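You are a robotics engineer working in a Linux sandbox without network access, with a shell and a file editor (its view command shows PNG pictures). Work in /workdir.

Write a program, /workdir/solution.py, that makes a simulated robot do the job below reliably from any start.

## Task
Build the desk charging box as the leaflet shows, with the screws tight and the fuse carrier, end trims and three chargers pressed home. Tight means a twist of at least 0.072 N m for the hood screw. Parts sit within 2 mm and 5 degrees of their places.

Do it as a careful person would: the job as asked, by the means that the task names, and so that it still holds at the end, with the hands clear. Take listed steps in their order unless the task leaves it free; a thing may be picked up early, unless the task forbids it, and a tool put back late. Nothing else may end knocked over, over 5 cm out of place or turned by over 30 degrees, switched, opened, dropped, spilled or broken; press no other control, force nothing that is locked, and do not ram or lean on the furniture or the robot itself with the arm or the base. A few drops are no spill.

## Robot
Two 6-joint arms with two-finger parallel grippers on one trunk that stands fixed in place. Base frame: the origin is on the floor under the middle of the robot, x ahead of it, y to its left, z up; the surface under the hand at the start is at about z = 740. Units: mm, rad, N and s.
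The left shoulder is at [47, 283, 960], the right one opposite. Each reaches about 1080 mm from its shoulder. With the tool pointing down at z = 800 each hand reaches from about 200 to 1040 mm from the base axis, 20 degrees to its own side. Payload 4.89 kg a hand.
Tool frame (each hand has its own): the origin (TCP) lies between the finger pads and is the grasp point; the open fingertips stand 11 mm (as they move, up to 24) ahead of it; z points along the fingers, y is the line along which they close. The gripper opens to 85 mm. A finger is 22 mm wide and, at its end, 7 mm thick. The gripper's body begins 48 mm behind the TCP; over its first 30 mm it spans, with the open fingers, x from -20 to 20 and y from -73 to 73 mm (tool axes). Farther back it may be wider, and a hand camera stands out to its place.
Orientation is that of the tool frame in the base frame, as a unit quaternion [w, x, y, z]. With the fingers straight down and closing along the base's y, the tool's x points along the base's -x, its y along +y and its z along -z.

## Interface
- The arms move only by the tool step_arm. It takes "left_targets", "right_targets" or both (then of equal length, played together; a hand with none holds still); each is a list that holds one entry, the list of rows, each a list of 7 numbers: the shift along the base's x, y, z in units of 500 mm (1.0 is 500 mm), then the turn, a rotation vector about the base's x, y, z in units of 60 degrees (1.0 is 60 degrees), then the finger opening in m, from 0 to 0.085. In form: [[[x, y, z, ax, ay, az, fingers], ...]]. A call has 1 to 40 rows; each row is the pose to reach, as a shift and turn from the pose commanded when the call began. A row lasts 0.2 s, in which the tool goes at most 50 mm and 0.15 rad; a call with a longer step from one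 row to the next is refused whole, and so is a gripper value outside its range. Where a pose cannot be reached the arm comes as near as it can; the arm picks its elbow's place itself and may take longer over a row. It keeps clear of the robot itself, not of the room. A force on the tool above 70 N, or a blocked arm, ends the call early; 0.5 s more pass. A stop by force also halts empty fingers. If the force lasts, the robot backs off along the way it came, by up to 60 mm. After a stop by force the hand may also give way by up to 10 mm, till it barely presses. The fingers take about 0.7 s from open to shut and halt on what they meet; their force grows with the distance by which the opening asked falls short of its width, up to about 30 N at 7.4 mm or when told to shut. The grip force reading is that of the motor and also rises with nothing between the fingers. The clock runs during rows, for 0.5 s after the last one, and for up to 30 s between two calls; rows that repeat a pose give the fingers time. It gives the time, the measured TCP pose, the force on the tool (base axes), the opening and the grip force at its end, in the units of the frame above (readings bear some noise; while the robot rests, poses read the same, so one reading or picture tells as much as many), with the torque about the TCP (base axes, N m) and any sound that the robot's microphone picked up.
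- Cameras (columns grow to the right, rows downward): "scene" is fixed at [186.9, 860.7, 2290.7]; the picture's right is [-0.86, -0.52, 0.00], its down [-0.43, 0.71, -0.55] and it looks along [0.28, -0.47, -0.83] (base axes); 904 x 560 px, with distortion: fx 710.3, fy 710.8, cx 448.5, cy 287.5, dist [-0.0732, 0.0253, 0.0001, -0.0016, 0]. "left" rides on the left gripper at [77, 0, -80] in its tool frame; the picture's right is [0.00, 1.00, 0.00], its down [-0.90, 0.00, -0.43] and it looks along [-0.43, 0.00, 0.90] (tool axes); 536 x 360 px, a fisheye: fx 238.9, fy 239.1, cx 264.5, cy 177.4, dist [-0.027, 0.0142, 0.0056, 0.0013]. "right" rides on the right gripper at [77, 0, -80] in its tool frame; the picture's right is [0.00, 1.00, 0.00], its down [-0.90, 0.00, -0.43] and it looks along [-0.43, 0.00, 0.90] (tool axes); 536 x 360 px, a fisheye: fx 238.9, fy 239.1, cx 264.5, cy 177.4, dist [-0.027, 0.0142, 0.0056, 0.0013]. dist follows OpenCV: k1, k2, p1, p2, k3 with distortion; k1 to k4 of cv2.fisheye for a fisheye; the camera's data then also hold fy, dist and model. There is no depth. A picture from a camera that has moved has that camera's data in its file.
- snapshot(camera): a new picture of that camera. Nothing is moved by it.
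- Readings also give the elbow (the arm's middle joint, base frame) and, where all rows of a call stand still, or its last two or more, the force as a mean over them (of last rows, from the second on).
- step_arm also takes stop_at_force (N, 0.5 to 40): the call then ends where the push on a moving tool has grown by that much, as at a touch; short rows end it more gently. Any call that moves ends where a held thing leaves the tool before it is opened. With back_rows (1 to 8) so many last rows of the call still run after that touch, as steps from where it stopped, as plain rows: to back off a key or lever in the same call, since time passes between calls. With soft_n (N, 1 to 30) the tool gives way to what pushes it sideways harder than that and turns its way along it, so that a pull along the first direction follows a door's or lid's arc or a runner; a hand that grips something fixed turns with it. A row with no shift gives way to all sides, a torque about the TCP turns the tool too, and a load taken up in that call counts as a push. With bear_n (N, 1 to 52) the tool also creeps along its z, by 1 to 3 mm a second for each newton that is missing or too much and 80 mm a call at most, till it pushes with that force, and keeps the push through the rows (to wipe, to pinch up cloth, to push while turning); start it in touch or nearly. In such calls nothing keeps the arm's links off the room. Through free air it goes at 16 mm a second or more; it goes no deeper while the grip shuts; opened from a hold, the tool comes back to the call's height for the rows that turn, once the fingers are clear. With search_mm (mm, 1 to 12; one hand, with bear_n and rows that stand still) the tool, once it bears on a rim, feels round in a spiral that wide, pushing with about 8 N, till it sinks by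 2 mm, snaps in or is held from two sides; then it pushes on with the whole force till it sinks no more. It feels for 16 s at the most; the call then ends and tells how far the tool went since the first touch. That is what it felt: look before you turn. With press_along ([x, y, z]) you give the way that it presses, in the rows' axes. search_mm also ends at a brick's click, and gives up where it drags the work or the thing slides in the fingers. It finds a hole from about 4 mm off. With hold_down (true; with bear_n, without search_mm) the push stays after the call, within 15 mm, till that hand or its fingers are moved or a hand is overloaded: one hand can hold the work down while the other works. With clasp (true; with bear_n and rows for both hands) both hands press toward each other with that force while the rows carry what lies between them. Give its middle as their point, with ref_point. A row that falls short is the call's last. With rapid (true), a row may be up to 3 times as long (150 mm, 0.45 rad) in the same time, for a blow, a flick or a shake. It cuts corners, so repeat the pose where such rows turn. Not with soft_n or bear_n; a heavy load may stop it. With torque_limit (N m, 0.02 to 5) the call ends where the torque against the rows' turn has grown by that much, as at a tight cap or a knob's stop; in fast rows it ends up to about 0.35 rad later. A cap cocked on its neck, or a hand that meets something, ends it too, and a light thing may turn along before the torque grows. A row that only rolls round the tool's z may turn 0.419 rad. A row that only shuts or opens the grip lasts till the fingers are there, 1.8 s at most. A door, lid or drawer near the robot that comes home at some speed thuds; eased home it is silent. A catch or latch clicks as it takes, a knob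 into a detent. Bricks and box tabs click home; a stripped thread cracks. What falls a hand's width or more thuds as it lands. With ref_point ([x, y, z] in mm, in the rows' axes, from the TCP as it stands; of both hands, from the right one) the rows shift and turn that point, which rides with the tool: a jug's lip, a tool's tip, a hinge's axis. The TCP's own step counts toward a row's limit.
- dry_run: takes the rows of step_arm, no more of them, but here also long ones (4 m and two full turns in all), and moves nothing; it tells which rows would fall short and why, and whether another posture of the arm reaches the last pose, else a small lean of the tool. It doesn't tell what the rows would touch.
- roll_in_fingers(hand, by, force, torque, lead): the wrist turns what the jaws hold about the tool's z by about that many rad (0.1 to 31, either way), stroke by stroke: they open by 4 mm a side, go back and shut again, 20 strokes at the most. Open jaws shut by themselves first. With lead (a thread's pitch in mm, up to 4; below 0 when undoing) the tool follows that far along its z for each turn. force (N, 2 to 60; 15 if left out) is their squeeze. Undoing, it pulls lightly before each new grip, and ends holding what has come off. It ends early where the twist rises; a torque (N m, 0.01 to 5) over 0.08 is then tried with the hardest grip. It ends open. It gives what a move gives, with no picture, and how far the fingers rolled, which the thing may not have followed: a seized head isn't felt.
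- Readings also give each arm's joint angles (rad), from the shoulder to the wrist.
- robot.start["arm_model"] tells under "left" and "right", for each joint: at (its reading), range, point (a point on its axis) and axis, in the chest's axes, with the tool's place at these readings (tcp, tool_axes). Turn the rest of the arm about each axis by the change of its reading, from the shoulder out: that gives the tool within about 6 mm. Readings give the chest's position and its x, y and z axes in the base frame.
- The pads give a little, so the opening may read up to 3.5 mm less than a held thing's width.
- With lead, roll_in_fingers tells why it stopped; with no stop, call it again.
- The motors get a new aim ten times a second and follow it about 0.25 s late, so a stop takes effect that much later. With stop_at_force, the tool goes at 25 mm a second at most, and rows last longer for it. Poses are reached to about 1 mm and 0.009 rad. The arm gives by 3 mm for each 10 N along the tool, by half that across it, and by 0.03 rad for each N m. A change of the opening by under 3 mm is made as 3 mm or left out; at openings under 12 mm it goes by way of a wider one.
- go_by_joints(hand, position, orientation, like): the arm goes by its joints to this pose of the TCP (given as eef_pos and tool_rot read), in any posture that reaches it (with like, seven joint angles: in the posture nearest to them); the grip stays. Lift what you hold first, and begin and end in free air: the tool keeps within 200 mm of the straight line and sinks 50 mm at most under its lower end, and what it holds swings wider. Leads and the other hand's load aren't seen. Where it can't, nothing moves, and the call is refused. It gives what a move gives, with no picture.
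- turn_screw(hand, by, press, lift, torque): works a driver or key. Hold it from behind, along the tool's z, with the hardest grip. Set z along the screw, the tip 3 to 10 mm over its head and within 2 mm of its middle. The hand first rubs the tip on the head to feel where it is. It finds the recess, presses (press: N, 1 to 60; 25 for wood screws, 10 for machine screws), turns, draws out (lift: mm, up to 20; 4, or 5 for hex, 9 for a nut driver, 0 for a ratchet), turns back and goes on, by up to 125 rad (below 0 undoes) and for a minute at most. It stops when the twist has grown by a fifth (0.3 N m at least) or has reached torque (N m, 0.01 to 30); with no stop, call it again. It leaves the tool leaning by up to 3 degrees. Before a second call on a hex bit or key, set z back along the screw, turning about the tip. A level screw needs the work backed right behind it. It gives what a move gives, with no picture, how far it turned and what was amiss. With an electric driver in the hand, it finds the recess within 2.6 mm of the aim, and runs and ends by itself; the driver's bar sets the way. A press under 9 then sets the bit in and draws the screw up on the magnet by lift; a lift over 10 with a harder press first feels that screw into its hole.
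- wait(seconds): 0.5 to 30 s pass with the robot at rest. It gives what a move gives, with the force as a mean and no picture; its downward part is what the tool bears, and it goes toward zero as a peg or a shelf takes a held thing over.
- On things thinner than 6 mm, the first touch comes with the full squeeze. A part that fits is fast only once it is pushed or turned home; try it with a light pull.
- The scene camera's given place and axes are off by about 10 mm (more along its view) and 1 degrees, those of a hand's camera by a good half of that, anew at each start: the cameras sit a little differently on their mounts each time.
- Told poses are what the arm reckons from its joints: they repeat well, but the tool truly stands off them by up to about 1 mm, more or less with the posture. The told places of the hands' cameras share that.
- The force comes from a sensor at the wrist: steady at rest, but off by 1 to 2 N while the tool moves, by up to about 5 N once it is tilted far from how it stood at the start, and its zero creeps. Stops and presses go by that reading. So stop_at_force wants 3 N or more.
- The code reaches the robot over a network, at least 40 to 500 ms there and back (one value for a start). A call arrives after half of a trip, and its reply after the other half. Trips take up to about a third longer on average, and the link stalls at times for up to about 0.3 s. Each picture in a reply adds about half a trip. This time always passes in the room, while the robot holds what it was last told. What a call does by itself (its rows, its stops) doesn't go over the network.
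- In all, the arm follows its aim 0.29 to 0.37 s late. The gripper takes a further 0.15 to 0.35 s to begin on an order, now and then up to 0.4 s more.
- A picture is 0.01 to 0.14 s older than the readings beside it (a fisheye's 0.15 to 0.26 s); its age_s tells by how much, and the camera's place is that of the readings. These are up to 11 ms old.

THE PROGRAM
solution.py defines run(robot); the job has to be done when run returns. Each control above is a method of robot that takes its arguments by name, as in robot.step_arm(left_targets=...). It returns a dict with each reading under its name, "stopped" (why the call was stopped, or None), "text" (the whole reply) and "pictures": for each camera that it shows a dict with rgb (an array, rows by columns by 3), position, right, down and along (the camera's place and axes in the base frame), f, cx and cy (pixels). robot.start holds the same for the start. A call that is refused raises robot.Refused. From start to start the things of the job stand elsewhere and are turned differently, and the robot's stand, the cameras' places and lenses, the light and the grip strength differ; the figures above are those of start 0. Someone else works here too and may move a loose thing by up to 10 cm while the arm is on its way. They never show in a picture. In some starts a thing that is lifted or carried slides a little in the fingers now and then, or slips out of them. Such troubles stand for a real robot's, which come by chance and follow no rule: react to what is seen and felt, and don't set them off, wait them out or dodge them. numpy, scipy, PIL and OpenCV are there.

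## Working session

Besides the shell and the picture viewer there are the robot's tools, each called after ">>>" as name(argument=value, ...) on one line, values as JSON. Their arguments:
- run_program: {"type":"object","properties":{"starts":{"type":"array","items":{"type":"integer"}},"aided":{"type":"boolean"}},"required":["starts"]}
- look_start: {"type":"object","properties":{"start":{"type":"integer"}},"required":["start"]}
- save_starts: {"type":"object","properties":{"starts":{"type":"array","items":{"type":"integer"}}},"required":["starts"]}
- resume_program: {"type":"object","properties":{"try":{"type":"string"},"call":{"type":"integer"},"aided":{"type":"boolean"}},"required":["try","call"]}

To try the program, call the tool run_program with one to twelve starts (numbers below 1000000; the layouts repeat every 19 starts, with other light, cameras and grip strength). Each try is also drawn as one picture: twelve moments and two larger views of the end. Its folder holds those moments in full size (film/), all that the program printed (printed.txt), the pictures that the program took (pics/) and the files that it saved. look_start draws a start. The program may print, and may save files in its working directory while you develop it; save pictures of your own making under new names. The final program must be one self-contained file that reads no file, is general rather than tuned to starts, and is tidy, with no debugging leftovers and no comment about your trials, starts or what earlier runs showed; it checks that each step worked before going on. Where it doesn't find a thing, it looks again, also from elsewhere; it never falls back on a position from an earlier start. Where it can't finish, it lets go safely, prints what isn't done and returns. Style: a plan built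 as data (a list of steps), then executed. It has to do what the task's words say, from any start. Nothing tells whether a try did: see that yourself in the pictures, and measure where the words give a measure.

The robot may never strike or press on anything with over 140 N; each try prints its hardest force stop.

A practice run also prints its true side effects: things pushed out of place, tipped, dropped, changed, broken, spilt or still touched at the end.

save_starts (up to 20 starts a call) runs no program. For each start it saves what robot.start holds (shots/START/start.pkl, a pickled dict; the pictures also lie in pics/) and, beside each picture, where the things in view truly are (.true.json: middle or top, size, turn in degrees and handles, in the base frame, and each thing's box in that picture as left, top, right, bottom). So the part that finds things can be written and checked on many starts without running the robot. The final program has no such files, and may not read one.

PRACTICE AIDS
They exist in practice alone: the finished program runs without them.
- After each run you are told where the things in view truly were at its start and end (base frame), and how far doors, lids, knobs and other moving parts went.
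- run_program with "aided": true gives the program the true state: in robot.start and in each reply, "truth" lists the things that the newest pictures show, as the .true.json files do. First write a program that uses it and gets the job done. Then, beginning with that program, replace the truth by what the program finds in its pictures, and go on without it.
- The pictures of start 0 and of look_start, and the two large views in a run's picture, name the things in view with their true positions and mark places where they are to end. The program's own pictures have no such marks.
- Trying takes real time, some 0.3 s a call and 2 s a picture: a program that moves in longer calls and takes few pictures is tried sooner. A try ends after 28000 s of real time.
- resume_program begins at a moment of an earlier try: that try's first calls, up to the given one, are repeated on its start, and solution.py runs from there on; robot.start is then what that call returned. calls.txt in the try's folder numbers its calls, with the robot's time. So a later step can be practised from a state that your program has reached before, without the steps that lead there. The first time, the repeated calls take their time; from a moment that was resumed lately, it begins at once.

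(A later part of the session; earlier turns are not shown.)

```bash
cd /workdir; cat src/g_arm.py src/f_screws.py src/c_parts.py; cat dev/hooks.py dev/full.py dev/steps.sh dev/lg.sh
```

```text
# ---------------------------------------------------------------- arms

UPPER_ARM, FOREARM, WRIST_ASIDE, WRIST_AHEAD, TOOL_LENGTH = 425.0, 392.0, 127.0, 100.0, 242.0
OPEN = 85.0


class Arm:
    """One arm: its readings, its kinematics and the rows that move it."""

    def __init__(self, robot, name):
        self.robot, self.name = robot, name
        self.sign = -1 if name == "left" else 1
        model = robot.start["arm_model"][name]
        self.base = np.array(robot.start["chest position"]) + model["point"][0]
        self.limits = np.delete(np.array(model["range"]), 2, axis=0) + (0.06, -0.06)
        self.limits[4] = 0.3, np.pi - 0.3
        self.asked = OPEN
        self.mount, self.white = MOUNT, np.full(3, 140.0)
        self.held = self.grip = self.width = None
        self.read(robot.start)

    def read(self, reply):
        w, x, y, z = reply[self.name + "_tool_rot"]
        self.tool = pose(Rotation.from_quat([x, y, z, w]).as_matrix(), reply[self.name + "_eef_pos"])
        self.opening = float(reply[self.name + "_gripper_width"])
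        self.force = np.array(reply[self.name + "_wrist_force"], float)
        self.torque = np.array(reply[self.name + "_wrist_torque"], float)
        self.text = reply.get("text", "")
        self.joints = np.delete(np.array(reply[self.name + "_joint angles"], float), 2)
        return reply

    def solve(self, tool):
        """Joint angles for a tool pose, elbow up; None where it is out of reach."""
        along = tool[:3, 2]
        wrist = tool[:3, 3] - TOOL_LENGTH * along - self.base
        radius = np.hypot(*wrist[:2])
        if radius < 2 * WRIST_ASIDE:
            return None
        azimuth = np.arctan2(wrist[1], wrist[0]) - np.arcsin(self.sign * WRIST_ASIDE / radius)
        ahead, aside = np.array([[np.cos(azimuth), np.sin(azimuth), 0], [-np.sin(azimuth), np.cos(azimuth), 0]])
        link = unit(np.cross(along, aside))
        out, up = (wrist - WRIST_AHEAD * link) @ ahead, (wrist - WRIST_AHEAD * link)[2]
        bend = (out ** 2 + up ** 2 - UPPER_ARM ** 2 - FOREARM ** 2) / (2 * UPPER_ARM * FOREARM)
        if abs(bend) > 1:
            return None
        elbow = np.arccos(bend)
        lift = np.arctan2(out, up) - np.arctan2(FOREARM * np.sin(elbow), UPPER_ARM + FOREARM * bend)
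        joints = np.array([self.sign * azimuth, lift, elbow, lift + elbow - np.arctan2(-link[2], link @ ahead),
                           np.arccos(np.clip(self.sign * along @ aside, -1, 1)),
                           self.sign * np.arctan2(link @ tool[:3, 1], -link @ tool[:3, 0])])
        return joints if ((joints >= self.limits[:, 0]) & (joints <= self.limits[:, 1])).all() else None

    def _frames(self, joints):
        swing, lift, elbow, pitch, yaw, roll = joints
        plane = pose(None, self.base) @ turn(Z, np.degrees(self.sign * swing))
        upper = plane @ turn(Y, np.degrees(lift))
        fore = upper @ shift(z=UPPER_ARM) @ turn(Y, np.degrees(elbow))
        wrist = fore @ shift(z=FOREARM) @ turn(Y, -np.degrees(pitch))
        flange = wrist @ shift(WRIST_AHEAD, self.sign * WRIST_ASIDE) @ turn(X, self.sign * (90 - np.degrees(yaw))) @ DOWN
        return upper, fore, wrist, flange @ turn(Z, self.sign * np.degrees(roll)) @ shift(z=TOOL_LENGTH)

    def forward(self, joints):
        return self._frames(joints)[-1]

    def links(self, joints):
        """Boxes round upper arm, forearm and wrist."""
        upper, fore, wrist, tool = self._frames(joints)
        s = self.sign
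        return Boxes.union([
            Boxes.spanning([(-55, 55, s * 80, s * 200, -60, UPPER_ARM + 60)]).at(upper),
            Boxes.spanning([(-42, 42, -45, 45, -55, FOREARM)]).at(fore),
            Boxes.spanning([(-40, 40, -s * 60, s * 85, -40, 40), (-58, 60, s * 87, s * 167, -40, 40)]).at(wrist),
            Boxes.spanning([(-38, 38, -38, 38, -TOOL_LENGTH - 58, -150)]).at(tool)])

    def load(self):
        """What the hand holds, in the tool frame."""
        return Boxes() if self.held is None else self.held.shape.bulk.at(inverse(self.grip))

    def body(self):
        return Boxes.union([self.links(self.joints), hand_boxes(self.opening).at(self.tool), self.load().at(self.tool)])

    def holds(self, width):
        return max(width - 4.5, 0.8) < self.opening < width + 2.5

    def lose(self):
        """Notes that the thing has left the fingers hereabouts."""
        thing, self.held = self.held, None
        thing.place, thing.lost = self.tool @ inverse(self.grip), True
        return Trouble(f"the {thing.kind} left the fingers")

    def line(self, start, end, pace=40.0):
        distance, angle = gap(start, end)
        count = int(max(distance / pace, angle / 7.5)) + 1
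        return [between(start, end, (k + 1) / count) for k in range(count)]

    def sweep(self, start, end):
        """Joint angles on the straight way between two postures, one for each row."""
        fine = [self.forward(joints) for joints in np.linspace(start, end, 7)]
        steps = np.array([gap(a, b) for a, b in zip(fine, fine[1:])])
        count = int(6 * (steps / (43, 7.8)).max()) + 1
        return list(np.linspace(start, end, count + 1)[1:])

    def send(self, poses, **options):
        """Plays poses as rows. Gives why it stopped, or None."""
        for first in range(0, len(poses), 20):
            rows = [[*(p[:3, 3] - self.tool[:3, 3]) / 500, *rotation_vector(p @ inverse(self.tool)) / (np.pi / 3),
                     self.asked / 1000] for p in poses[first:first + 20]]
            reply = self.read(self.robot.step_arm(**{self.name + "_targets": [np.array(rows).tolist()]}, **options))
            if self.held is not None and not self.holds(self.width):
                raise self.lose()
            if reply["stopped"]:
                return reply["stopped"]
            if first + 20 < len(poses) and gap(self.tool, poses[first + 19])[0] > 6:
                return "fell short"
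        return None

    def slide(self, target, pace=40.0, **options):
        """A straight move."""
        return self.send(self.line(self.tool, target, pace) + [target], **options)

    def settle(self, target, way=-Z, within=0.35):
        """Lines the tool up for a move along this way. The joints stick in tiny moves, so it steps aside and comes back."""
        aside = moved(target, 1.5 * unit(np.cross(Z, target[:3, 3] - self.base)) - 3 * way)
        for _ in range(3):
            miss = (self.tool - target)[:3, 3]
            log("    settle", miss.round(1))
            if np.linalg.norm(np.cross(miss, way)) < within and abs(miss @ way) < 1.2 and gap(self.tool, target)[1] < 0.4:
                return
            self.send([*self.line(self.tool, aside, 10), aside, between(aside, target, 0.6), target])

    def fingers(self, opening):
        self.asked = float(np.clip(opening, 0, OPEN))
        self.send([self.tool] * 3)

    def rest(self):
        """The force on the tool at rest."""
        self.read(self.robot.wait(seconds=0.5))
        return self.force

    def feel(self, target, pace=2.0):
        """Goes toward the target until the tool touches something. Tells whether it did."""
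        return self.slide(target, pace, stop_at_force=5) is not None

    def bear(self, force, poses=None):
        """Pushes straight down with this force, standing still or on the way through these poses."""
        return self.send(poses or [self.tool] * 10, bear_n=force, press_along=[0, 0, -1])


# ---------------------------------------------------------------- seeing screws

# A screw's outline as a cluster of balls: x, y, z and radius.
BEADS = np.array([(0, 0, z, 2.05) for z in np.linspace(2.05, 12, 8)]
                 + [(2.15 * np.cos(a), 2.15 * np.sin(a), 14.1, 2.3) for a in np.arange(10) * np.pi / 5])
LYING_TILT = 78.0


def yellow_spots(view, corner, far, scale):
    """From 0 to 1, how much yellower than its surroundings each pixel of a window is. scale is in pixels per mm."""
    colours = cv2.GaussianBlur(view.image[corner[1]:far[1], corner[0]:far[0]], (0, 0), 0.5) / view.white + 0.08
    yellow = np.log(colours[..., :2].mean(2) / colours[..., 2])
    disc = cv2.getStructuringElement(cv2.MORPH_ELLIPSE, (2 * int(6 * scale) + 3,) * 2)
    ground = np.clip(cv2.morphologyEx(cv2.blur(yellow, (3, 3)), cv2.MORPH_OPEN, disc), 0, 0.5) + 0.04
    return np.clip((yellow - ground) / (0.72 - 0.6 * ground), 0, 1)


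class Glint:
    """The brass that one view shows round a point."""

    def __init__(self, view, point, radius, others):
        depth = np.linalg.norm(point - view.eye)
        self.eye, self.scale = view.eye, view.lens.focal[0] / depth
        middle, half = view.project(point), 1.25 * (radius + 8) * self.scale
        corner = np.clip(np.round(middle - half), 0, view.lens.size - 8).astype(int)
        far = np.clip(np.round(middle + half), corner + 8, view.lens.size).astype(int)
        stride = int(self.scale / 2.2) + 1
        brass = yellow_spots(view, corner, far, self.scale).T[::stride, ::stride].ravel()
        rays = view.rays(grid(range(corner[0], far[0], stride), range(corner[1], far[1], stride)).reshape(-1, 2))
        near = np.linalg.norm(np.cross(rays, point - view.eye), axis=1) < radius
        self.rays, self.brass, self.area = rays[near], brass[near], (stride / self.scale) ** 2
        self.view, self.others = view, others

    def mask(self, place):
        """Leaves out the pixels in which something stands before the screw."""
        ends = carry(place, [(0, 0, 0), (0, 0, 16)]) - self.eye
        axis = ends[1] - ends[0]
        across = axis - self.rays * (self.rays @ axis)[:, None]
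        share = np.clip(-(across @ ends[0]) / ((across ** 2).sum(1) + 1e-6), 0.15, 1)
        depth = ((ends[0] + share[:, None] * axis) * self.rays).sum(1) - 2.5
        self.open = self.view.sees(self.eye + self.rays * depth[:, None], self.others)

    def cover(self, place, blur):
        beads = carry(place, BEADS[:, :3]) - self.eye
        aside = np.sqrt(np.maximum((beads ** 2).sum(1) - (self.rays[self.open] @ beads.T) ** 2, 0))
        return 0.5 + 0.5 * np.tanh((BEADS[:, 3] - aside).max(1) / (blur + 0.9 / self.scale))


def glints(point, radius, views, others):
    return [Glint(view, point, radius, others) for view in views if view.lens.covers(view.project(point), 8)]


def fit_screw(place, seen, slack, axes=None, blurs=(1.2, 0.5, 0.1)):
    """Moves a screw's outline onto the brass seen. Gives the overlap, from 0 to 1, and the pose."""
    if not seen:
        return 0.0, place
    pivot = pose(np.eye(3) if axes is None else axes[:3, :3], carry(place, (0, 0, 10)))
    slack, state = np.array(slack, float), np.zeros(6)

    def placed(six):
        return pivot @ twist(six) @ inverse(pivot) @ place

    def misfit(six, blur):
        return np.concatenate([(g.cover(placed(six), blur) - g.brass[g.open]) * 3 * np.sqrt(g.area) for g in seen]
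                              + [six / slack])

    for blur in blurs:
        for glint in seen:
            glint.mask(placed(state))
        for _ in range(4):
            here = misfit(state, blur)
            steps = np.diag([0.05, 0.05, 0.05, 0.005, 0.005, 0.005])
            rows = np.column_stack([(misfit(state + step, blur) - here) / step.sum() for step in steps])
            change = np.linalg.lstsq(rows, -here, rcond=None)[0]
            state = state + change / max(1.0, np.linalg.norm(change[:3]) / 2, np.linalg.norm(change[3:]) / 0.3)
    covers = [(g.cover(placed(state), 0.1), g.brass[g.open], g.area) for g in seen]
    both = sum(area * cover @ brass for cover, brass, area in covers)
    return 2 * both / (sum(area * (cover @ cover + brass @ brass) for cover, brass, area in covers) + 6), placed(state)


def search_screw(point, views, others):
    """Finds a screw near a point, however it lies or stands."""
    seen = glints(point, 15, views, others)
    attitudes = [np.eye(4), turn(X, 180), *[turn(Z, yaw) @ turn(Y, LYING_TILT) for yaw in range(0, 360, 60)]]
    trials = [fit_screw(shift(*point) @ attitude @ shift(z=-10), seen, (8, 8, 4, 0.5, 0.5, 1), blurs=(1.5, 0.6))
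              for attitude in attitudes]
    place = max(trials, key=lambda trial: trial[0])[1]
    seen = glints(carry(place, (0, 0, 8)), 12, views, others)
    score, place = fit_screw(place, seen, (8, 8, 8, 1, 1, 1), blurs=(0.4, 0.1))
    for slant, within, height in ((0.0, 40, 14.0), (LYING_TILT, 14, 4.9), (180.0, 20, 2.4)):
        head = carry(place, (0, 0, 14))
        for ground in (TABLE, BOARD):
            if abs(tilt(place) - slant) < within and abs(head[2] - ground - height) < 2:
                at_rest = fit_screw(tilted_screw(moved(place, (ground + height - head[2]) * Z), slant), seen,
                                    (8, 8, 0.01, 1e-3, 1e-3, 1), blurs=(0.4, 0.1))
                if at_rest[0] > score - 0.04:
                    return at_rest
    return score, tilted_screw(place, tilt(place))


def tilted_screw(place, slant):
    """A screw with its head in the same spot, tilted by this much about its own y axis, which lies level."""
    return flat(*carry(place, (0, 0, 14)), np.degrees(np.arctan2(place[1, 2], place[0, 2]))) @ turn(Y, slant) @ shift(z=-14)


# ---------------------------------------------------------------- the parts

HALF_TURN = turn(Z, 180)
BAYS = (-70, -18, 34, 86, 138)
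POSTS = (-160, 178)
FUSE_BAY = -118.5
FLOOR = 8.0
LANES = {"green": 0.0, "brown": -12.5, "blue": 12.5}
SIDES = (-1, 1)


def patch(x0, x1, y0, y1, z, colour):
    return x0, x1, y0, y1, z - 0.3, z, colour


def foot_shape():
    solids = [(-196, 196, -34, 34, 0, 8, "black", 2), (-195.5, -174.5, -17, 17, 8, 32.5, "black")]
    solids += [(-143, 166, side * 23.7, side * 25, 8, 14.7, "black") for side in SIDES]
    solids += [(x - 1.75, x + 1.75, -23.7, 23.7, 8, 14.7, "black") for x in (-141, -96, 164)]
    solids += [(x + 24.25, x + 27.75, side * near, side * far, 8, 14.7, "black")
               for x in BAYS[:4] for side in SIDES for near, far in ((3.5, 9), (16, 23.7))]
    solids += [(x - 7.8, x + 7.8, -22.8, 22.8, 8, 44, "black") for x in POSTS]
    return Shape(solids, [patch(14, 54, y - 2.2, y + 2.2, 8, colour) for colour, y in LANES.items()],
                 [(x, 15 * side, 44, 2.7) for x in POSTS for side in SIDES], spacing=2.5,
                 bulk=[*solids[:7], *[(x + 24.25, x + 27.75, -23.7, 23.7, 8, 14.7) for x in BAYS[:4]], *solids[-2:]])


def hood_shape():
    ribs = [-182, -135.5, -119.5, *[x - 9 + 21 * side for x in BAYS for side in SIDES], 182]
    solids = [(x0, x1, -21, 21, 36, 39, "grey") for x0, x1 in zip(ribs[::2], ribs[1::2])]
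    for side in SIDES:
        solids += [(-182, 182, side * 26.5, side * 29, 0, 39, "grey"), (-182, 182, side * 21, side * 26.5, 36, 39, "grey"),
                   (side * 179.5, side * 182, -26.5, 26.5, 0, 36, "grey"),
                   (-135.5, -119.5, side * 14.8, side * 21, 36, 39, "grey"),
                   (side * 166, side * 172, -3, 3, 39, 46, "grey", 2.9)]
    return Shape(solids, rings=[(169 * a, 15 * b, 39, 2.8) for a in SIDES for b in SIDES], spacing=2.5,
                 bulk=[(-182, 182, -29, 29, 0, 39), *[solid for solid in solids if len(solid) > 7]])


def module_shape(colour, extras=(), holes=(), twins=()):
    solids = [(-22.4, 22.4, -22.4, 22.4, 20, 36, colour), (-19.7, 19.7, -19.7, 19.7, 36, 41, colour), *extras]
    solids += [(-22.4, 22.4, side * 19.1, side * 22.4, 0, 20, colour) for side in SIDES]
    return Shape(solids, [patch(*hole, 41, "hole") for hole in holes], twins=twins)


def bar_shape(colour, height):
    return Shape([(-126.5, 126.5, -2.5, 2.5, 0, height, colour)], [patch(-122, 122, -1.4, 1.4, height, "copper")],
                 twins=[HALF_TURN], spacing=3)


def board_shape(half_x, half_y, fixtures=(), twins=()):
    return Shape([(-half_x, half_x, -half_y, half_y, 0, 12, "wood"), *fixtures], twins=twins, spacing=4)


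PINS = ((-2.4, 2.4, 7, 15.8), (7.45, 14.75, -12.2, -7.4), (-14.75, -7.45, -12.2, -7.4))
SHAPES = {
    "foot": foot_shape(),
    "hood": hood_shape(),
    "green bar": bar_shape("green", 10),
    "brown bar": bar_shape("brown", 18),
    "blue bar": bar_shape("blue", 18),
    "fuse block": Shape([(-19, 19, -22.5, 22.5, 0, 26, "orange")], [patch(-6.5, 6.5, -13.5, 13.5, 26, "hole")],
                        [(13 * side, y, 26, 2.6) for side in SIDES for y in (-13, 0, 13)], [HALF_TURN]),
    "fuse carrier": Shape([(-6, 6, -13, 13, 1.3, 28.7, "red"), (-4.7, 4.7, -11.7, 11.7, 0, 1.3, "red")],
                          [(6 * a, 5.7 * a, 4.9 * b, 11.1 * b, 2.5, 10, "steel") for a in SIDES for b in SIDES],
                          twins=[HALF_TURN], spacing=1),
    "switch": module_shape("black", [(-8, 8, -13, 13, 41, 45, "red")], twins=[HALF_TURN]),
    "socket": module_shape("white", holes=PINS),
    "usb": module_shape("blue", holes=[(2.8 * side, 15.1 * side, -2.6, 2.6) for side in SIDES], twins=[HALF_TURN]),
    "trim": Shape([(-11, 11, -28, 28, 0, 12, "black")], twins=[HALF_TURN]),
    "charger": Shape([(-21.5, 21.5, -22, 22, 20, 48, "white", 4),
                      *[(x0 + 0.4, x1 - 0.4, y0 + 0.4, y1 - 0.4, 0 if y0 > 0 else 3, 20, "brass") for x0, x1, y0, y1 in PINS]],
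                     [patch(-6.4, 6.4, -14, -8.8, 48, "blue")]),
    "screw": Shape([(-2.1, 2.1, -2.1, 2.1, 0, 12, "brass", 2.05), (-4.3, 4.3, -4.3, 4.3, 12, 16, "brass", 4.25)],
                   rings=[(0, 0, 14, 4.3)], spacing=1),
    "driver": Shape([(-20.9, 20.9, -20.9, 20.9, 117.2, 225.7, "blue", 6.2), (-14, 14, -14, 14, 100, 117.2, "black", 13.9),
                     (-31, -14, -4, 4, 104, 112, "red"), (14, 21, -4, 4, 104, 112, "green"),
                     (-3, 3, -3, 3, 14, 92, "steel", 2.95)],
                    [*[(-13, 13, 20.9 * side, 20.6 * side, 131, 195.2, "black") for side in SIDES],
                     patch(-5.1, 5.1, -1.2, 1.2, 225.7, "white"), patch(-1.2, 1.2, -5.1, 5.1, 225.7, "white")], spacing=2,
                    bulk=[(-21, 21, -21, 21, 117, 226), (-31, 21, -14, 14, 92, 117), (-3, 3, -3, 3, 5, 92)]),
    "stand": Shape([(-35, 35, -52.5, 52.5, 0, 70, "wood")], rings=[(0, 0, 70, 4)], twins=[HALF_TURN], spacing=2),
    "module board": board_shape(134.5, 99.5, twins=[HALF_TURN]),
    "bar board": board_shape(99, 194.5, [(x + 3.5 * side, x + 7.5 * side, y - 5, y + 5, 12, 28, "wood")
                                       for x in (-82, -46, -10) for y in (-90, 90) for side in SIDES]),
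    "tray": board_shape(99.2, 104.5, [(-86, -62, -33, 92, 12, 20, "wood"),
                                  *[(46, 81, y + 17 * side, y + 21 * side, 12, 34, "wood") for y in (-68, 0, 68) for side in SIDES]]),
    "leaflet": Shape([(0, 5, -210, 210, 4, 303, "white")], spacing=4, bulk=[(-2, 60, -213, 213, 0, 308)]),
}
COUNTS = {"socket": 3, "trim": 2, "charger": 3, "screw": 4}
LEAFLET_LEAN = 30.0
BOARDS = ("bar board", "module board", "tray")
PARTS = [kind for kind in SHAPES if kind not in ("foot", "driver", "stand", "leaflet", *BOARDS)]


# ======== dev hooks
import time as _time, pickle as _pickle, traceback as _tb, os as _os
np.set_printoptions(suppress=True, linewidth=200, precision=2)
_T0 = _time.time(); _N = [0, 0]; _LOG = open('log.txt', 'w'); _TRUTH = {}
def log(*a):
    print('[%d %.0fs]' % (_N[0], _time.time() - _T0), *a, file=_LOG, flush=True)
def desc(T): return '%s y%.1f t%.1f' % (T[:3, 3].round(1), heading(T), tilt(T))
def rel(A, B):
    r = inverse(A) @ B; return '%s %s' % (r[:3, 3].round(2), np.degrees(rotation_vector(r)).round(1))
class _Spy:
    def __init__(s, r): s._r = r; s.start = r.start; s.Refused = r.Refused; s.seen = list(r.start.get('truth') or []); s.truth = []
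    def __getattr__(s, k):
        f = getattr(s._r, k)
        def g(**kw):
            o = f(**kw); _N[0] += 1; s.last = o
            if o.get('truth'): s.truth = o['truth']; s.seen = o['truth'] + [t for t in getattr(s, 'seen', []) if all(t['name'] != u['name'] or np.linalg.norm(np.subtract(t['centre'], u['centre'])) > 8 for u in o['truth'])]
            if k == 'snapshot': return o
            h = kw.get('hand') or ('left' if 'left_targets' in kw else 'right' if 'right_targets' in kw else None)
            opt = {a: b for a, b in kw.items() if not a.endswith('_targets')}
            n = len(kw[h + '_targets'][0]) if k == 'step_arm' else ''
            extra = [l for l in o['text'].split('\n') if l and not l.startswith(('left_', 'right_', 'chest', 'time', 'truth')) and 'joints allow' not in l]
            hs = [h] if h else ['left', 'right']
            log('   ', k, n, opt or '', *['%s %s F%s M%s w%s g%s' % (h[0], o[h + '_eef_pos'], o[h + '_wrist_force'], o[h + '_wrist_torque'], o[h + '_gripper_width'], o[h + '_grasp_force']) for h in hs if h + '_eef_pos' in o], 't', o.get('time'), ('STOP ' + str(o['stopped'])) if o['stopped'] else '', ' | '.join(extra)[:600])
            return o
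        return g
_picture = Cell.picture
def _pic(self, arm):
    v = _picture(self, arm); v.n = _N[1]; _N[1] += 1
    p = dict(v.picture); p['rgb'] = None
    _pickle.dump(dict(pic=p, png=cv2.imencode('.png', v.picture['rgb'])[1], tool=v.tool, mount=arm.mount, white=arm.white, hand=arm.name, screens=vars(v.screens), opening=arm.opening,
        things=[(t.kind, t.place) for t in self.lying()], held=[(a.held.kind, a.tool @ inverse(a.grip)) for a in self.arms if a.held is not None], truth=getattr(self.robot, 'truth', None), call=_N[0]), open('w%03d.pkl' % v.n, 'wb'))
    log('    picture', v.n, arm.name)
    return v
Cell.picture = _pic
_STATE = None
def snap(c, **extra):
    idx = lambda t: None if t is None else c.things.index(t)
    d = dict(things=[{k: v for k, v in vars(t).items() if k != 'views'} for t in c.things], room=vars(c.room),
        arms=[dict(mount=a.mount, white=a.white, asked=a.asked, held=idx(a.held), grip=a.grip, width=a.width) for a in c.arms],
        start={k: c.robot.start[k] for k in ('arm_model', 'chest position')}, extra=extra, call=_N[0],
        more={k: v for k, v in vars(c).items() if k not in ('robot', 'left', 'right', 'arms', 'things', 'room') and k in ('table','driver_home','surveyed')})
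    _pickle.dump(d, open('state_%04d.pkl' % _N[0], 'wb')); log('snap', _N[0], extra)
def restore(robot, cls):
    import base64
    d = _pickle.loads(base64.b64decode(_STATE)); robot.start = {**d['start'], **robot.start}; _N[0] = d['call']
    c = cls(robot); c.room = Boxes(**d['room']); c.things = [Thing(**t) for t in d['things']]; vars(c).update(d.get('more', {}))
    for a, s in zip(c.arms, d['arms']):
        vars(a).update(s); a.held = None if s['held'] is None else c.things[s['held']]
    c.extra = d['extra']
    return c

_NAME={'charging box foot':'foot','green busbar':'green bar','brown busbar':'brown bar','blue busbar':'blue bar','fuse block':'fuse block','switch module':'switch','socket module':'socket','usb module':'usb','window hood':'hood','fuse carrier':'fuse carrier','hood screw':'screw','end trim':'trim','cube charger':'charger'}
def versus(c, t):
    """how a thing's believed pose differs from the nearest truth seen"""
    T = [u for u in c.robot.seen if _NAME.get(u['name']) == t.kind]
    if not T: return 'no truth'
    u = min(T, key=lambda u: np.linalg.norm(u['centre'] - t.centre)); k = 360 // len(t.shape.twins)
    return 'd%s yaw %.0f tilt %.0f/%.0f' % ((t.centre - u['centre']).round(1), (heading(t.place) - u['yaw'] + k / 2) % k - k / 2, tilt(t.place), u['tilt'])


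def log_done(c, step):
    if step.action == 'survey':
        for t in c.things:
            if t.kind in _NAME.values(): log('VS', t.kind, versus(c, t))
    elif step.kind: log('DONE', step, versus(c, c.seated(step)))
    snap(c)
def run(robot):
    robot = _Spy(robot); c = restore(robot, Builder) if _STATE else Builder(robot)
    try:
        left = c.build(PLAN); c.finish(); print('LEFT %d' % len(left) if left else 'BUILT'); log('END', len(left))
    except Exception:
        log(_tb.format_exc()); print(_tb.format_exc()[-300:])
    snap(c)
#!/bin/bash
# steps.sh RUN [from-pattern] : one line per step
/workdir/dev/lg.sh $1 130 | grep -v "blob\|small \|large \|VS \|snap \|  firm\|  mate" | cut -d']' -f2- | paste -sd'|' | sed 's/| STEP/\nSTEP/g; s/  */ /g; s/-0\. /0 /g; s/-0\.\]/0]/g; s/\[ /[/g'
#!/bin/bash
f=$(ls -d /workdir/runs/$1* | head -1)/log.txt
grep -v "^\[[0-9]* [0-9]*s\]     \(step_arm\|picture\|wait\|settle\)" $f | cut -c1-${2:-200}
```

```bash
cd /workdir; for s in 1 4 5 8; do echo "=== $s"; dev/steps.sh 031_start$s | grep "start screw" | cut -c1-700 | head -12; done
```

```text
=== 1
STEP start screw screw (-160, -15, 35.0) 0| take screw right 8.8 [0 -3.5 36.3] y90.0 t180.0 7.0| confirm 0.92 [-0.22 0.34 -0.06] [0 0 -0.1]| in hand 0.84 [-0.1 -0.5 0.12] [0. 0. 0.]| in hand 0.92 [0.04 1.35 -0.14] [0 0. 0]| box 0.80 [0.52 -0.35 0.06] [0 0 0]| hole [0.2 0 0 ]| probe [-0.4 0.1 0.1]| in hand 0.94 [-0.04 -0.07 -0.05] [0 0. 0.]| hole [0.2 0.4 0 ]| touch [-0.2 0.3 -7. ]| HEAD 0.96 [-0.55 0.07 0. ] [0. 0 0.]| DONE start screw screw d[-0.4 -0.1 0.1] yaw -154 tilt 0/0
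STEP start screw screw (-160, 15, 35.0) 0| take screw right 8.8 [-21.7 0. 18.6] y-0.0 t102.0 7.0| confirm 0.91 [-0.09 0.61 0.14] [2.1 -0.2 -0.4]| in hand 0.89 [-0.21 -0.07 0.07] [0 0. 0]| set aside screw [457.6 -302. 743.6] y180.0 t78.0| examine screw 0.97 [457.5 -302. 742. ] y-178.5 t78.0| take screw right 4.1 [-24.7 0. 0. ] y-0.0 t102.0 7.0| confirm 0.95 [-0.08 0.06 -0.22] [-0.2 -0.1 0. ]| in hand 0.95 [-0.06 -0.07 0.05] [0. 0 0]| hand over to 8.8 [0 -3.5 36.3] y90.0 t180.0 at [491.7 -2.3 924.6] y140.8 t48.0| in hand 0.94 [-0.01 0. -0.03] [0. 0 0]| taker sees 0.91 [-0.26 -0.88 -2.45] [0.8 -0.6 -0.2]| in hand 0.87 [-0.03 -1.77 -0.03] [0 0 0]| in hand 0.88 [-0.06 0.41 0.05] [0. 0 0.]| box 0.
STEP start screw screw (-160, 15, 35.0) 1| in hand 0.87 [0.01 0.01 0.08] [0. 0 0.]| box 0.71 [0.08 -0.09 -0.04] [0. 0. 0]| hole [0 -0.6 0. ]| TROUBLE start screw screw the screw's tip does not find the hood
STEP start screw screw (-160, 15, 35.0) 2| TROUBLE start screw screw there is no free spot for the screw
STEP start screw screw (-160, 15, 35.0) 3| TROUBLE start screw screw there is no free spot for the screw
STEP start screw screw (-160, 15, 35.0) 4| TROUBLE start screw screw there is no free spot for the screw
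STEP start screw screw (-160, 15, 35.0) 5| TROUBLE start screw screw there is no free spot for the screw
STEP start screw screw (-160, 15, 35.0) 6| TROUBLE start screw screw there is no free spot for the screw| END 17
=== 4
STEP start screw screw (-160, -15, 35.0) 0| take screw right 8.8 [0. 3.5 36.3] y-90.0 t180.0 7.0| confirm 0.92 [-0.43 -0.65 -0.17] [0 0. 0]| in hand 0.83 [0.22 0.15 0.04] [0 0. 0]| in hand 0.92 [0.03 0.27 -0.2 ] [0. 0. 0.]| box 0.72 [0.21 0.71 0.1 ] [0 0 0.1]| hole [0.1 -0.3 0 ]| probe [0.2 0.4 0.4]| in hand 0.93 [0.03 0.17 -0.15] [0. 0. 0.]| hole [-0.2 0.1 0. ]| touch [0 0.7 -7.7]| HEAD 0.96 [-0.13 -0.74 0 ] [0. 0 0.]| DONE start screw screw d[0 -1.4 -0.5] yaw -149 tilt 0/0
STEP start screw screw (-160, 15, 35.0) 0| take screw right 8.8 [0. 3.5 36.3] y-90.0 t180.0 7.0| confirm 0.92 [-0.38 -0.68 -0.18] [0 0. 0.]| in hand 0.86 [-0.02 0.16 -0.02] [0. 0. 0]| in hand 0.92 [0.05 -0.34 -0.07] [0. 0. 0]| box 0.76 [0.86 0.05 0.03] [0. 0 0.1]| hole [-0.3 -0.1 0. ]| probe [0.8 -0.1 0.2]| in hand 0.92 [0.05 0.12 -0.02] [0. 0. 0]| hole [-0.3 0.4 0. ]| touch [-0.2 0.2 -6.9]| HEAD 0.95 [-0.03 -0.58 0 ] [0 0 0.]| DONE start screw screw d[0.4 -1. -0.5] yaw 31 tilt 0/0
STEP start screw screw (178, -15, 35.0) 0| take screw right 4.1 [-24.7 0. 0. ] y-0.0 t102.0 7.0| confirm 0.93 [0.11 0.15 -0.08] [0.4 -0.3 -0.1]| in hand 0.92 [0.04 0.05 0.23] [0. 0. 0.]| hand over to 8.8 [0 -3.5 36.3] y-90.0 t180.0 at [591.6 -0.5 923.7] y159.7 t38.1| in hand 0.94 [0.1 0.05 0.05] [0 0 0]| taker sees 0.94 [0.37 -1.5 0.61] [1. -0.9 -0.2]| TROUBLE start screw screw the fingers did not close on the screw
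STEP start screw screw (178, -15, 35.0) 1| TROUBLE start screw screw there is no free spot for the screw
STEP start screw screw (178, -15, 35.0) 2| TROUBLE start screw screw there is no free spot for the screw
STEP start screw screw (178, -15, 35.0) 3| TROUBLE start screw screw there is no free spot for the screw
STEP start screw screw (178, -15, 35.0) 4| TROUBLE start screw screw there is no free spot for the screw
STEP start screw screw (178, -15, 35.0) 5| TROUBLE start screw screw there is no free spot for the screw
STEP start screw screw (178, -15, 35.0) 6| TROUBLE start screw screw there is no free spot for the screw| END 16
=== 5
STEP start screw screw (-160, -15, 35.0) 0| take screw right 8.8 [0. 3.5 36.3] y-90.0 t180.0 7.0| confirm 0.92 [-0.21 -0.18 0. ] [0. 0. 0.2]| in hand 0.83 [0.12 -0.36 0.1 ] [0 0. 0]| in hand 0.93 [-0.04 -0.26 0.02] [0. 0. 0]| box 0.79 [1.33 -0.86 0.09] [0 0 0.2]| hole [0.1 0.2 0. ]| probe [-0.1 0.1 0.4]| in hand 0.93 [0 0.2 0.03] [0. 0. 0]| hole [-0.5 0.6 0. ]| touch [-0.7 -0.3 -7.1]| HEAD 0.96 [-0.15 0.58 0 ] [0 0 0.]| DONE start screw screw d[1.4 -0.8 -0.3] yaw -170 tilt 0/0
STEP start screw screw (-160, 15, 35.0) 0| take screw right 8.8 [0. 3.5 36.3] y-90.0 t180.0 7.0| confirm 0.92 [-0.35 -0.6 0.05] [0. 0. -0.1]| in hand 0.86 [-0.04 0.27 0.15] [0 0. 0.]| in hand 0.94 [-0.15 0.08 -0.08] [0. 0. 0]| box 0.75 [0.41 0.59 -0.04] [0. 0. 0.1]| hole [0.1 0.4 0. ]| probe [0.1 0.6 0.3]| in hand 0.94 [-0.05 0.06 -0.04] [0. 0. 0]| hole [0.6 -0.2 0 ]| touch [-0.6 -0.5 -5.6]| stirred [-0.8 -0.6 -7. ] [-3.4 -3.6 4.1]| HEAD 0.96 [0.08 -0.18 0. ] [0 0 0]| DONE start screw screw d[0.6 -0.5 -0.3] yaw 4 tilt 0/0
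STEP start screw screw (178, -15, 35.0) 0| take screw right 8.8 [0. 3.5 36.3] y-90.0 t180.0 7.0| confirm 0.93 [-0.19 -0.27 -0.07] [0. 0 0.1]| in hand 0.83 [-0.1 0.91 0.14] [0 0. 0]| in hand 0.93 [0.02 -0.27 0.02] [0 0. 0.]| box 0.80 [-0.18 -0.84 -0.02] [0 0 0.]| hole [0. 0.8 0. ]| probe [0.5 0.4 0.3]| in hand 0.93 [0.03 0.1 0.04] [0 0. 0.]| hole [0.1 -0.2 0 ]| touch [0 -0.6 -6.9]| HEAD 0.96 [-0.08 -0.66 0 ] [0. 0 0.]| DONE start screw screw d[-0.1 -0.5 -0.1] yaw -156 tilt 0/0
STEP start screw screw (178, 15, 35.0) 0| take screw right 4.1 [-24.7 0. 0. ] y-0.0 t102.0 7.0| TROUBLE start screw screw no clear way for the right arm
STEP start screw screw (178, 15, 35.0) 1| take screw right 4.1 [-24.7 0. 0. ] y-0.0 t102.0 7.0| TROUBLE start screw screw no clear way for the right arm
STEP start screw screw (178, 15, 35.0) 2| take screw right 4.1 [-24.7 0. 0. ] y-0.0 t102.0 7.0| TROUBLE start screw screw no clear way for the right arm
STEP start screw screw (178, 15, 35.0) 3| take screw right 4.1 [-24.7 0. 0. ] y-0.0 t102.0 7.0| TROUBLE start screw screw no clear way for the right arm
STEP start screw screw (178, 15, 35.0) 4| take screw right 4.1 [-24.7 0. 0. ] y-0.0 t102.0 7.0| TROUBLE start screw screw no clear way for the right arm
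STEP start screw screw (178, 15, 35.0) 5| take screw right 4.1 [-24.7 0. 0. ] y-0.0 t102.0 7.0| TROUBLE start screw screw no clear way for the right arm
STEP start screw screw (178, 15, 35.0) 6| take screw right 4.1 [-24.7 0. 0. ] y-0.0 t102.0 7.0| TROUBLE start screw screw no clear way for the right arm| END 15
=== 8
STEP start screw screw (-160, -15, 35.0) 0| take screw left 8.8 [0. 3.5 36.3] y-90.0 t180.0 7.0| confirm 0.90 [-0.35 0.25 -0.06] [0 0. -0.2]| in hand 0.88 [0.18 0.69 0.14] [0. 0. 0.]| in hand 0.93 [0.15 -0.53 -0.1 ] [0. 0 0.]| box 0.80 [0.14 -0.8 -0.01] [0 0 0.]| hole [0.4 -0.3 0 ]| probe [0.2 -0.2 -0.1]| in hand 0.93 [0.03 -0.19 -0.07] [0. 0 0.]| hole [-0.1 0.2 0. ]| touch [-0.6 0.2 -7.5]| HEAD 0.96 [0.09 0.57 0 ] [0 0 0.]| DONE start screw screw d[-0.2 0.1 0.1] yaw 112 tilt 0/0
STEP start screw screw (-160, 15, 35.0) 0| take screw right 4.1 [-24.7 0 0. ] y-180.0 t102.0 7.0| confirm 0.94 [0.11 -1.19 -0.11] [1.6 0.2 -0.3]| in hand 0.77 [0.02 0 0.31] [0 0 0.]| hand over to 8.8 [0. 3.5 36.3] y-90.0 t180.0 at [485.7 -1.4 923.2] y9.8 t32.3| in hand 0.82 [0.22 0.05 0.93] [0. 0. 0.]| taker sees 0.95 [-0.73 -0.51 -1.41] [1.1 -1.4 0.1]| in hand 0.89 [-0.02 -0.23 -0.18] [0. 0 0]| in hand 0.93 [-0.05 -0.47 -0.1 ] [0. 0 0.]| box 0.72 [-0.33 0.31 -0.1 ] [0. 0 -0.1]| hole [0.2 -1.2 0 ]| probe [0.5 0.4 0.7]| in hand 0.93 [0.04 0.44 -0.05] [0. 0 0.]| hole [-0.5 0.4 0. ]| touch [-0.7 0.1 -7.3]| HEAD 0.96 [0.21 -0.28 0. ] [0 0 0.]| DONE start screw screw d[-0.3 0.4 -0.1] yaw -178 til
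STEP start screw screw (178, -15, 35.0) 0| TROUBLE start screw screw the fingers do not get at the screw
STEP start screw screw (178, -15, 35.0) 1| examine screw 0.95 [557.8 -200.7 756.4] y149.3 t180.0| TROUBLE start screw screw the fingers do not get at the screw
STEP start screw screw (178, -15, 35.0) 2| examine screw 0.97 [745. -131. 742.] y-41.4 t78.0| TROUBLE start screw screw the fingers do not get at the screw
STEP start screw screw (178, -15, 35.0) 3| examine screw 0.96 [745.2 -131. 742. ] y-41.1 t78.0| TROUBLE start screw screw the fingers do not get at the screw
STEP start screw screw (178, -15, 35.0) 4| examine screw 0.96 [745.2 -131.1 742. ] y-41.4 t78.0| TROUBLE start screw screw the fingers do not get at the screw
STEP start screw screw (178, -15, 35.0) 5| examine screw 0.95 [557.6 -200.7 756.4] y-132.1 t180.0| TROUBLE start screw screw the fingers do not get at the screw
STEP start screw screw (178, -15, 35.0) 6| examine screw 0.96 [558. -200.6 756.4] y-150.2 t180.0| TROUBLE start screw screw the fingers do not get at the screw| END 16
```

```bash
cd /workdir; cat src/a_geometry.py; cat dev/lib.py
```

```text
"""Builds the desk charging box with two arms and their hand cameras.

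Lengths are in mm, forces in N, and poses are 4 x 4 matrices in the base frame unless a name says otherwise.
"""
import collections
import contextlib
import functools
import itertools
from dataclasses import dataclass, field

import cv2
import numpy as np
from scipy import ndimage
from scipy.spatial.transform import Rotation

TABLE = 740.0
BOARD = 752.0
X, Y, Z = np.eye(3)


class Trouble(Exception):
    """A step did not work out."""


class NoWay(Trouble):
    """An arm has no clear way to its goal."""


# ---------------------------------------------------------------- geometry

def unit(v):
    v = np.asarray(v, float)
    return v / (np.linalg.norm(v, axis=-1, keepdims=True) + 1e-12)


def pose(rotation=None, position=(0, 0, 0)):
    result = np.eye(4)
    if rotation is not None:
        result[:3, :3] = rotation
    result[:3, 3] = position
    return result


def shift(x=0.0, y=0.0, z=0.0):
    return pose(None, (x, y, z))


def turn(axis, degrees):
    return pose(Rotation.from_rotvec(unit(axis) * np.radians(degrees)).as_matrix())


def inverse(frame):
    return pose(frame[:3, :3].T, -frame[:3, :3].T @ frame[:3, 3])


def carry(frame, points):
    return np.asarray(points, float) @ frame[:3, :3].T + frame[:3, 3]


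def moved(frame, offset):
    return pose(frame[:3, :3], frame[:3, 3] + offset)


def twist(six):
    return pose(Rotation.from_rotvec(six[3:6]).as_matrix(), six[:3])


def rotation_vector(frame):
    return Rotation.from_matrix(frame[:3, :3]).as_rotvec()


def gap(a, b):
    """Distance in mm and angle in degrees between two poses."""
    relative = inverse(a) @ b
    return np.linalg.norm(relative[:3, 3]), np.degrees(np.linalg.norm(rotation_vector(relative)))


def between(a, b, share):
    swing = Rotation.from_rotvec(share * rotation_vector(b @ inverse(a))).as_matrix()
    return pose(swing @ a[:3, :3], a[:3, 3] + share * (b[:3, 3] - a[:3, 3]))


def about(pivot, motion):
    """A motion given in the pivot's frame, as a motion in the base frame."""
    return pivot @ motion @ inverse(pivot)


def heading(frame):
    return np.degrees(np.arctan2(frame[1, 0], frame[0, 0]))


def tilt(frame):
    return np.degrees(np.arccos(np.clip(frame[2, 2], -1, 1)))


def flat(x, y, z, degrees):
    return shift(x, y, z) @ turn(Z, degrees)


def grid(*axes):
    return np.stack(np.meshgrid(*axes, indexing="ij"), -1)


DOWN = turn(Y, 180)


class Boxes:
    """A set of oriented boxes, used for lines of sight and for clearance."""

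    def __init__(self, centres=(), axes=(), halves=()):
        self.centres = np.reshape(centres, (-1, 3)).astype(float)
        self.axes = np.reshape(axes, (-1, 3, 3)).astype(float)
        self.halves = np.reshape(halves, (-1, 3)).astype(float)

    @classmethod
    def spanning(cls, spans):
        spans = np.array([span[:6] for span in spans], float).reshape(-1, 3, 2)
        return cls(spans.mean(2), np.tile(np.eye(3), (len(spans), 1, 1)), abs(spans[..., 1] - spans[..., 0]) / 2)

    @classmethod
    def union(cls, sets):
        sets = [cls(), *sets]
        return cls(*(np.concatenate([getattr(s, name) for s in sets]) for name in ("centres", "axes", "halves")))

    def __len__(self):
        return len(self.centres)

    def at(self, frame):
        return Boxes(carry(frame, self.centres), frame[:3, :3] @ self.axes, self.halves)

    def grown(self, margin):
        return Boxes(self.centres, self.axes, self.halves + margin)

    def only(self, chosen):
        return Boxes(self.centres[chosen], self.axes[chosen], self.halves[chosen])

    def corners(self):
        signs = np.array(list(itertools.product((-1, 1), repeat=3)))
        return self.centres[:, None] + np.einsum("bij,bkj->bki", self.axes, signs * self.halves[:, None])

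    def bottom(self):
        return (self.centres[:, 2] - (abs(self.axes[:, 2]) * self.halves).sum(1)).min()

    def top(self):
        return self.corners()[..., 2].max()

    def distances(self, points):
        """Signed distance of each point from each box."""
        local = abs(np.einsum("pbi,bij->pbj", np.reshape(points, (-1, 1, 3)) - self.centres, self.axes)) - self.halves
        return np.linalg.norm(np.maximum(local, 0), axis=2) + np.minimum(local.max(2), 0)

    def hide(self, eye, points):
        """Tells for each point whether a box lies between it and the eye."""
        hidden = np.zeros(len(points), bool)
        if not len(self) or not len(points):
            return hidden
        rays = (points - eye).astype(np.float32)
        directions = unit(rays)
        toward = self.centres - eye
        reach, radius = np.linalg.norm(toward, axis=1), np.linalg.norm(self.halves, axis=1)
        grazing = np.where(reach > radius, np.sqrt(np.maximum(reach ** 2 - radius ** 2, 0)), -np.inf)
        ray, box = np.nonzero(directions @ toward.T >= grazing)
        start = -np.einsum("bi,bij->bj", toward, self.axes)[box]
        step = np.einsum("ni,nij->nj", rays[ray], self.axes[box])
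        step = 1 / np.where(abs(step) < 1e-9, 1e-9, step)
        middle, width = -start * step, self.halves[box] * abs(step)
        enter, leave = (middle - width).max(1), (middle + width).min(1)
        hidden[ray[(enter < leave) & (enter < 1) & (leave > 0)]] = True
        return hidden

    def clearance(self, other, enough=30.0):
        """A lower bound on the distance to the other boxes (negative where they overlap), from separating axes."""
        if not len(self) or not len(other):
            return enough
        near = other.distances(self.centres) - np.linalg.norm(self.halves, axis=1)[:, None] < enough
        i, j = np.nonzero(near)
        if not len(i):
            return enough
        a, b = self.axes[i].transpose(0, 2, 1), other.axes[j].transpose(0, 2, 1)
        crossed = np.cross(a[:, :, None], b[:, None]).reshape(-1, 9, 3)
        length = np.linalg.norm(crossed, axis=2, keepdims=True)
        crossed = np.where(length > 0.05, crossed / np.maximum(length, 0.05), a[:, :1])
        normals = np.concatenate([a, b, crossed], 1)
        apart = abs(normals @ (other.centres[j] - self.centres[i])[..., None])
        apart -= abs(normals @ self.axes[i]) @ self.halves[i][..., None]
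        apart -= abs(normals @ other.axes[j]) @ other.halves[j][..., None]
        return min(enough, apart[..., 0].max(1).min())
"""loads src/*.py into one namespace, plus offline helpers"""
import glob, pickle, os, json, time
for _f in sorted(glob.glob('/workdir/src/*.py')):
    exec(compile(open(_f).read(), _f, 'exec'))
log=print
def rel(A, B):
    r = inverse(A) @ B; return '%s %s' % (r[:3, 3].round(2), np.degrees(rotation_vector(r)).round(1))
from PIL import Image, ImageDraw
np.set_printoptions(suppress=True, linewidth=170, precision=2)
def tile(ims, cols, out='/workdir/pics/a.png'):
    ims=[Image.fromarray(i) if isinstance(i,np.ndarray) else i for i in ims]
    w=max(i.size[0] for i in ims);h=max(i.size[1] for i in ims)
    W=Image.new('RGB',(w*cols,h*((len(ims)+cols-1)//cols)))
    for i,im in enumerate(ims): W.paste(im,((i%cols)*w,(i//cols)*h))
    W.save(out)
def q2R(q): return Rotation.from_quat([q[1], q[2], q[3], q[0]]).as_matrix()
def table_white(pics):
    px=np.concatenate([p['rgb'][20:200:3,90:440:3].reshape(-1,3) for p in pics]).astype(float)
    ch=px/px.sum(1,keepdims=True).clip(1); ok=(abs(ch-1/3).max(1)<0.06)&(px.mean(1)>70)
    return np.median(px[ok],0)
def old_views(run):
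    V=[pickle.load(open(f,'rb')) for f in sorted(glob.glob(f'/workdir/runs/{run}/v*.pkl'))]
    out=[None]*len(V)
    for h in ('left','right'):
        ids=[i for i,v in enumerate(V) if v['cam']==h]
        if not ids: continue
        m=find_mount([V[i]['pic'] for i in ids[:4]]); w=table_white([V[i]['pic'] for i in ids])
        for i in ids:
            p=V[i]['pic']; R=Rotation.from_matrix(np.column_stack([p['right'],p['down'],p['along']])).as_matrix()@MOUNT[:3,:3].T
            T=pose(R,V[i]['p']); out[i]=View(p,T,m,w,gripper_boxes(85).grown(1).at(T)); out[i].truth=V[i]['truth']; out[i].hand=h
    return out
class Zoom:
    def __init__(s, view, P, half, size=420, gain=1, gamma=1, up=None):
        w=unit(np.asarray(P,float)-view.eye); r=unit(np.cross(w,up if up is not None else (Z if abs(w[2])<.97 else X))); u=np.cross(r,w)
        s.view=view; s.P=np.asarray(P,float); s.r=r; s.u=u; s.w=w; s.k=size/2/half; s.size=size
        t=(np.arange(size)+.5-size/2)/s.k; G=s.P+t[None,:,None]*r-t[:,None,None]*u; uv=view.project(G).astype(np.float32)
        im=cv2.remap(view.image,uv[...,0],uv[...,1],cv2.INTER_CUBIC)
        s.im=Image.fromarray((255*np.clip(im*gain/255,0,1)**gamma).astype(np.uint8)); s.d=ImageDraw.Draw(s.im)
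    def px(s,Q):
        d=np.asarray(Q,float)-s.view.eye; q=s.view.eye+d*((s.P-s.view.eye)@s.w/(d@s.w))[...,None]-s.P
        return np.stack([q@s.r,-q@s.u],-1)*s.k+s.size/2
    def shape(s,shape,T,others=None,col=(0,255,0)):
        for x,y in s.px(carry(T,Edges(shape,T,s.view,others).points)): s.d.rectangle([x-1,y-1,x,y],fill=col)
        return s
    def text(s,t): s.d.text((3,3),str(t),fill=(255,255,0)); return s
def ortho(view,T,xr,yr,k=8,gain=1,gamma=1,step=5,label=''):
    xs=np.arange(xr[0],xr[1],1/k)+.5/k; ys=np.arange(yr[1],yr[0],-1/k)-.5/k
    G=carry(T,np.stack(np.broadcast_arrays(xs[None],ys[:,None],0.),-1)); uv=view.project(G).astype(np.float32)
    im=Image.fromarray((255*np.clip(cv2.remap(view.image,uv[...,0],uv[...,1],cv2.INTER_CUBIC)*gain/255,0,1)**gamma).astype(np.uint8)); d=ImageDraw.Draw(im,'RGBA')
    for x in np.arange(np.ceil(xr[0]/step)*step,xr[1],step): u=(x-xr[0])*k; d.line([(u,0),(u,len(ys))],fill=(255,255,0,45)); d.text((u+1,0),'%g'%x,fill=(255,255,0,255))
    for y in np.arange(np.ceil(yr[0]/step)*step,yr[1],step): v=(yr[1]-y)*k; d.line([(0,v),(len(xs),v)],fill=(255,255,0,45)); d.text((0,v+1),'%g'%y,fill=(255,255,0,255))
    d.text((30,12),label,fill=(0,255,255,255)); return im
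def desc(T): return 'p %s yaw %.1f tilt %.1f'%(T[:3,3].round(1),heading(T),tilt(T))
def load_view(run,n):
    d=pickle.load(open(glob.glob(f'/workdir/runs/{run}*')[0]+f'/w{n:03d}.pkl' if not os.path.isdir(f'/workdir/runs/{run}') else f'/workdir/runs/{run}/w{n:03d}.pkl','rb')); p=d['pic']; p['rgb']=cv2.imdecode(d['png'],1)
    v=View(p,d['tool'],d['mount'],d['white'],Boxes(**d['screens'])); v.d=d; v.n=n; v.picture=p; return v
def load_views(run):
    r=run if os.path.isdir(f'/workdir/runs/{run}') else os.path.basename(glob.glob(f'/workdir/runs/{run}*')[0])
    return [load_view(r,n) for n in range(len(glob.glob(f'/workdir/runs/{r}/w*.pkl')))]
def offline(state, cls=None, start=None):
    d=pickle.load(open(state,'rb')); s=int(state.split('_start')[1].split('/')[0]) if start is None else start
    class R: start=pickle.load(open(f'/workdir/shots/{s%19}/start.pkl','rb'))
    c=(cls or Fitter)(R); c.room=Boxes(**d['room']); c.things=[Thing(**t) for t in d['things']]; vars(c).update(d.get('more', {}))
    for a,st in zip(c.arms,d['arms']):
        vars(a).update(st); a.held=None if st['held'] is None else c.things[st['held']]
        a.tool=c.home(a); a.joints=a.solve(a.tool)
    return c
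def draw_screw(z,T,col=(0,255,0)):
    n=z.size; yy,xx=np.mgrid[:n,:n]; m=np.zeros((n,n),np.uint8)
    for b,(x,y) in zip(BEADS,z.px(carry(T,BEADS[:,:3]))): m|=((xx-x)**2+(yy-y)**2<(b[3]*z.k)**2)
    for cnt in cv2.findContours(m,cv2.RETR_LIST,cv2.CHAIN_APPROX_NONE)[0]:
        for x,y in cnt[::3,0]: z.d.point((int(x),int(y)),fill=col)
    return z
NAME={'charging box foot':'foot','green busbar':'green bar','brown busbar':'brown bar','blue busbar':'blue bar','fuse block':'fuse block','switch module':'switch','socket module':'socket','usb module':'usb','window hood':'hood','fuse carrier':'fuse carrier','hood screw':'screw','end trim':'trim','cube charger':'charger'}
def all_truth(V):
    out={}
    for v in V:
        for t in v.d['truth'] or []: out[(t['name'],*np.round(np.array(t['centre'][:2])/3))]=dict(t,kind=NAME.get(t['name'],t['name']))
    return list(out.values())
def survey_views(run):
    V=load_views(run); out=[]
    for h in ('right','left'):
        W=[v for v in V if v.d['hand']==h]; m=find_mount([v.picture for v in W[:4]])
        N=[View(v.picture,v.tool,m,(1,1,1),v.screens) for v in W]; w=table_grey(N[:4])
        for n,v in zip(N,W): n.white=w.astype(np.float32); n.d=v.d; n.n=v.n; n.picture=v.picture
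        out+=N
    return sorted(out,key=lambda v:v.n)
```

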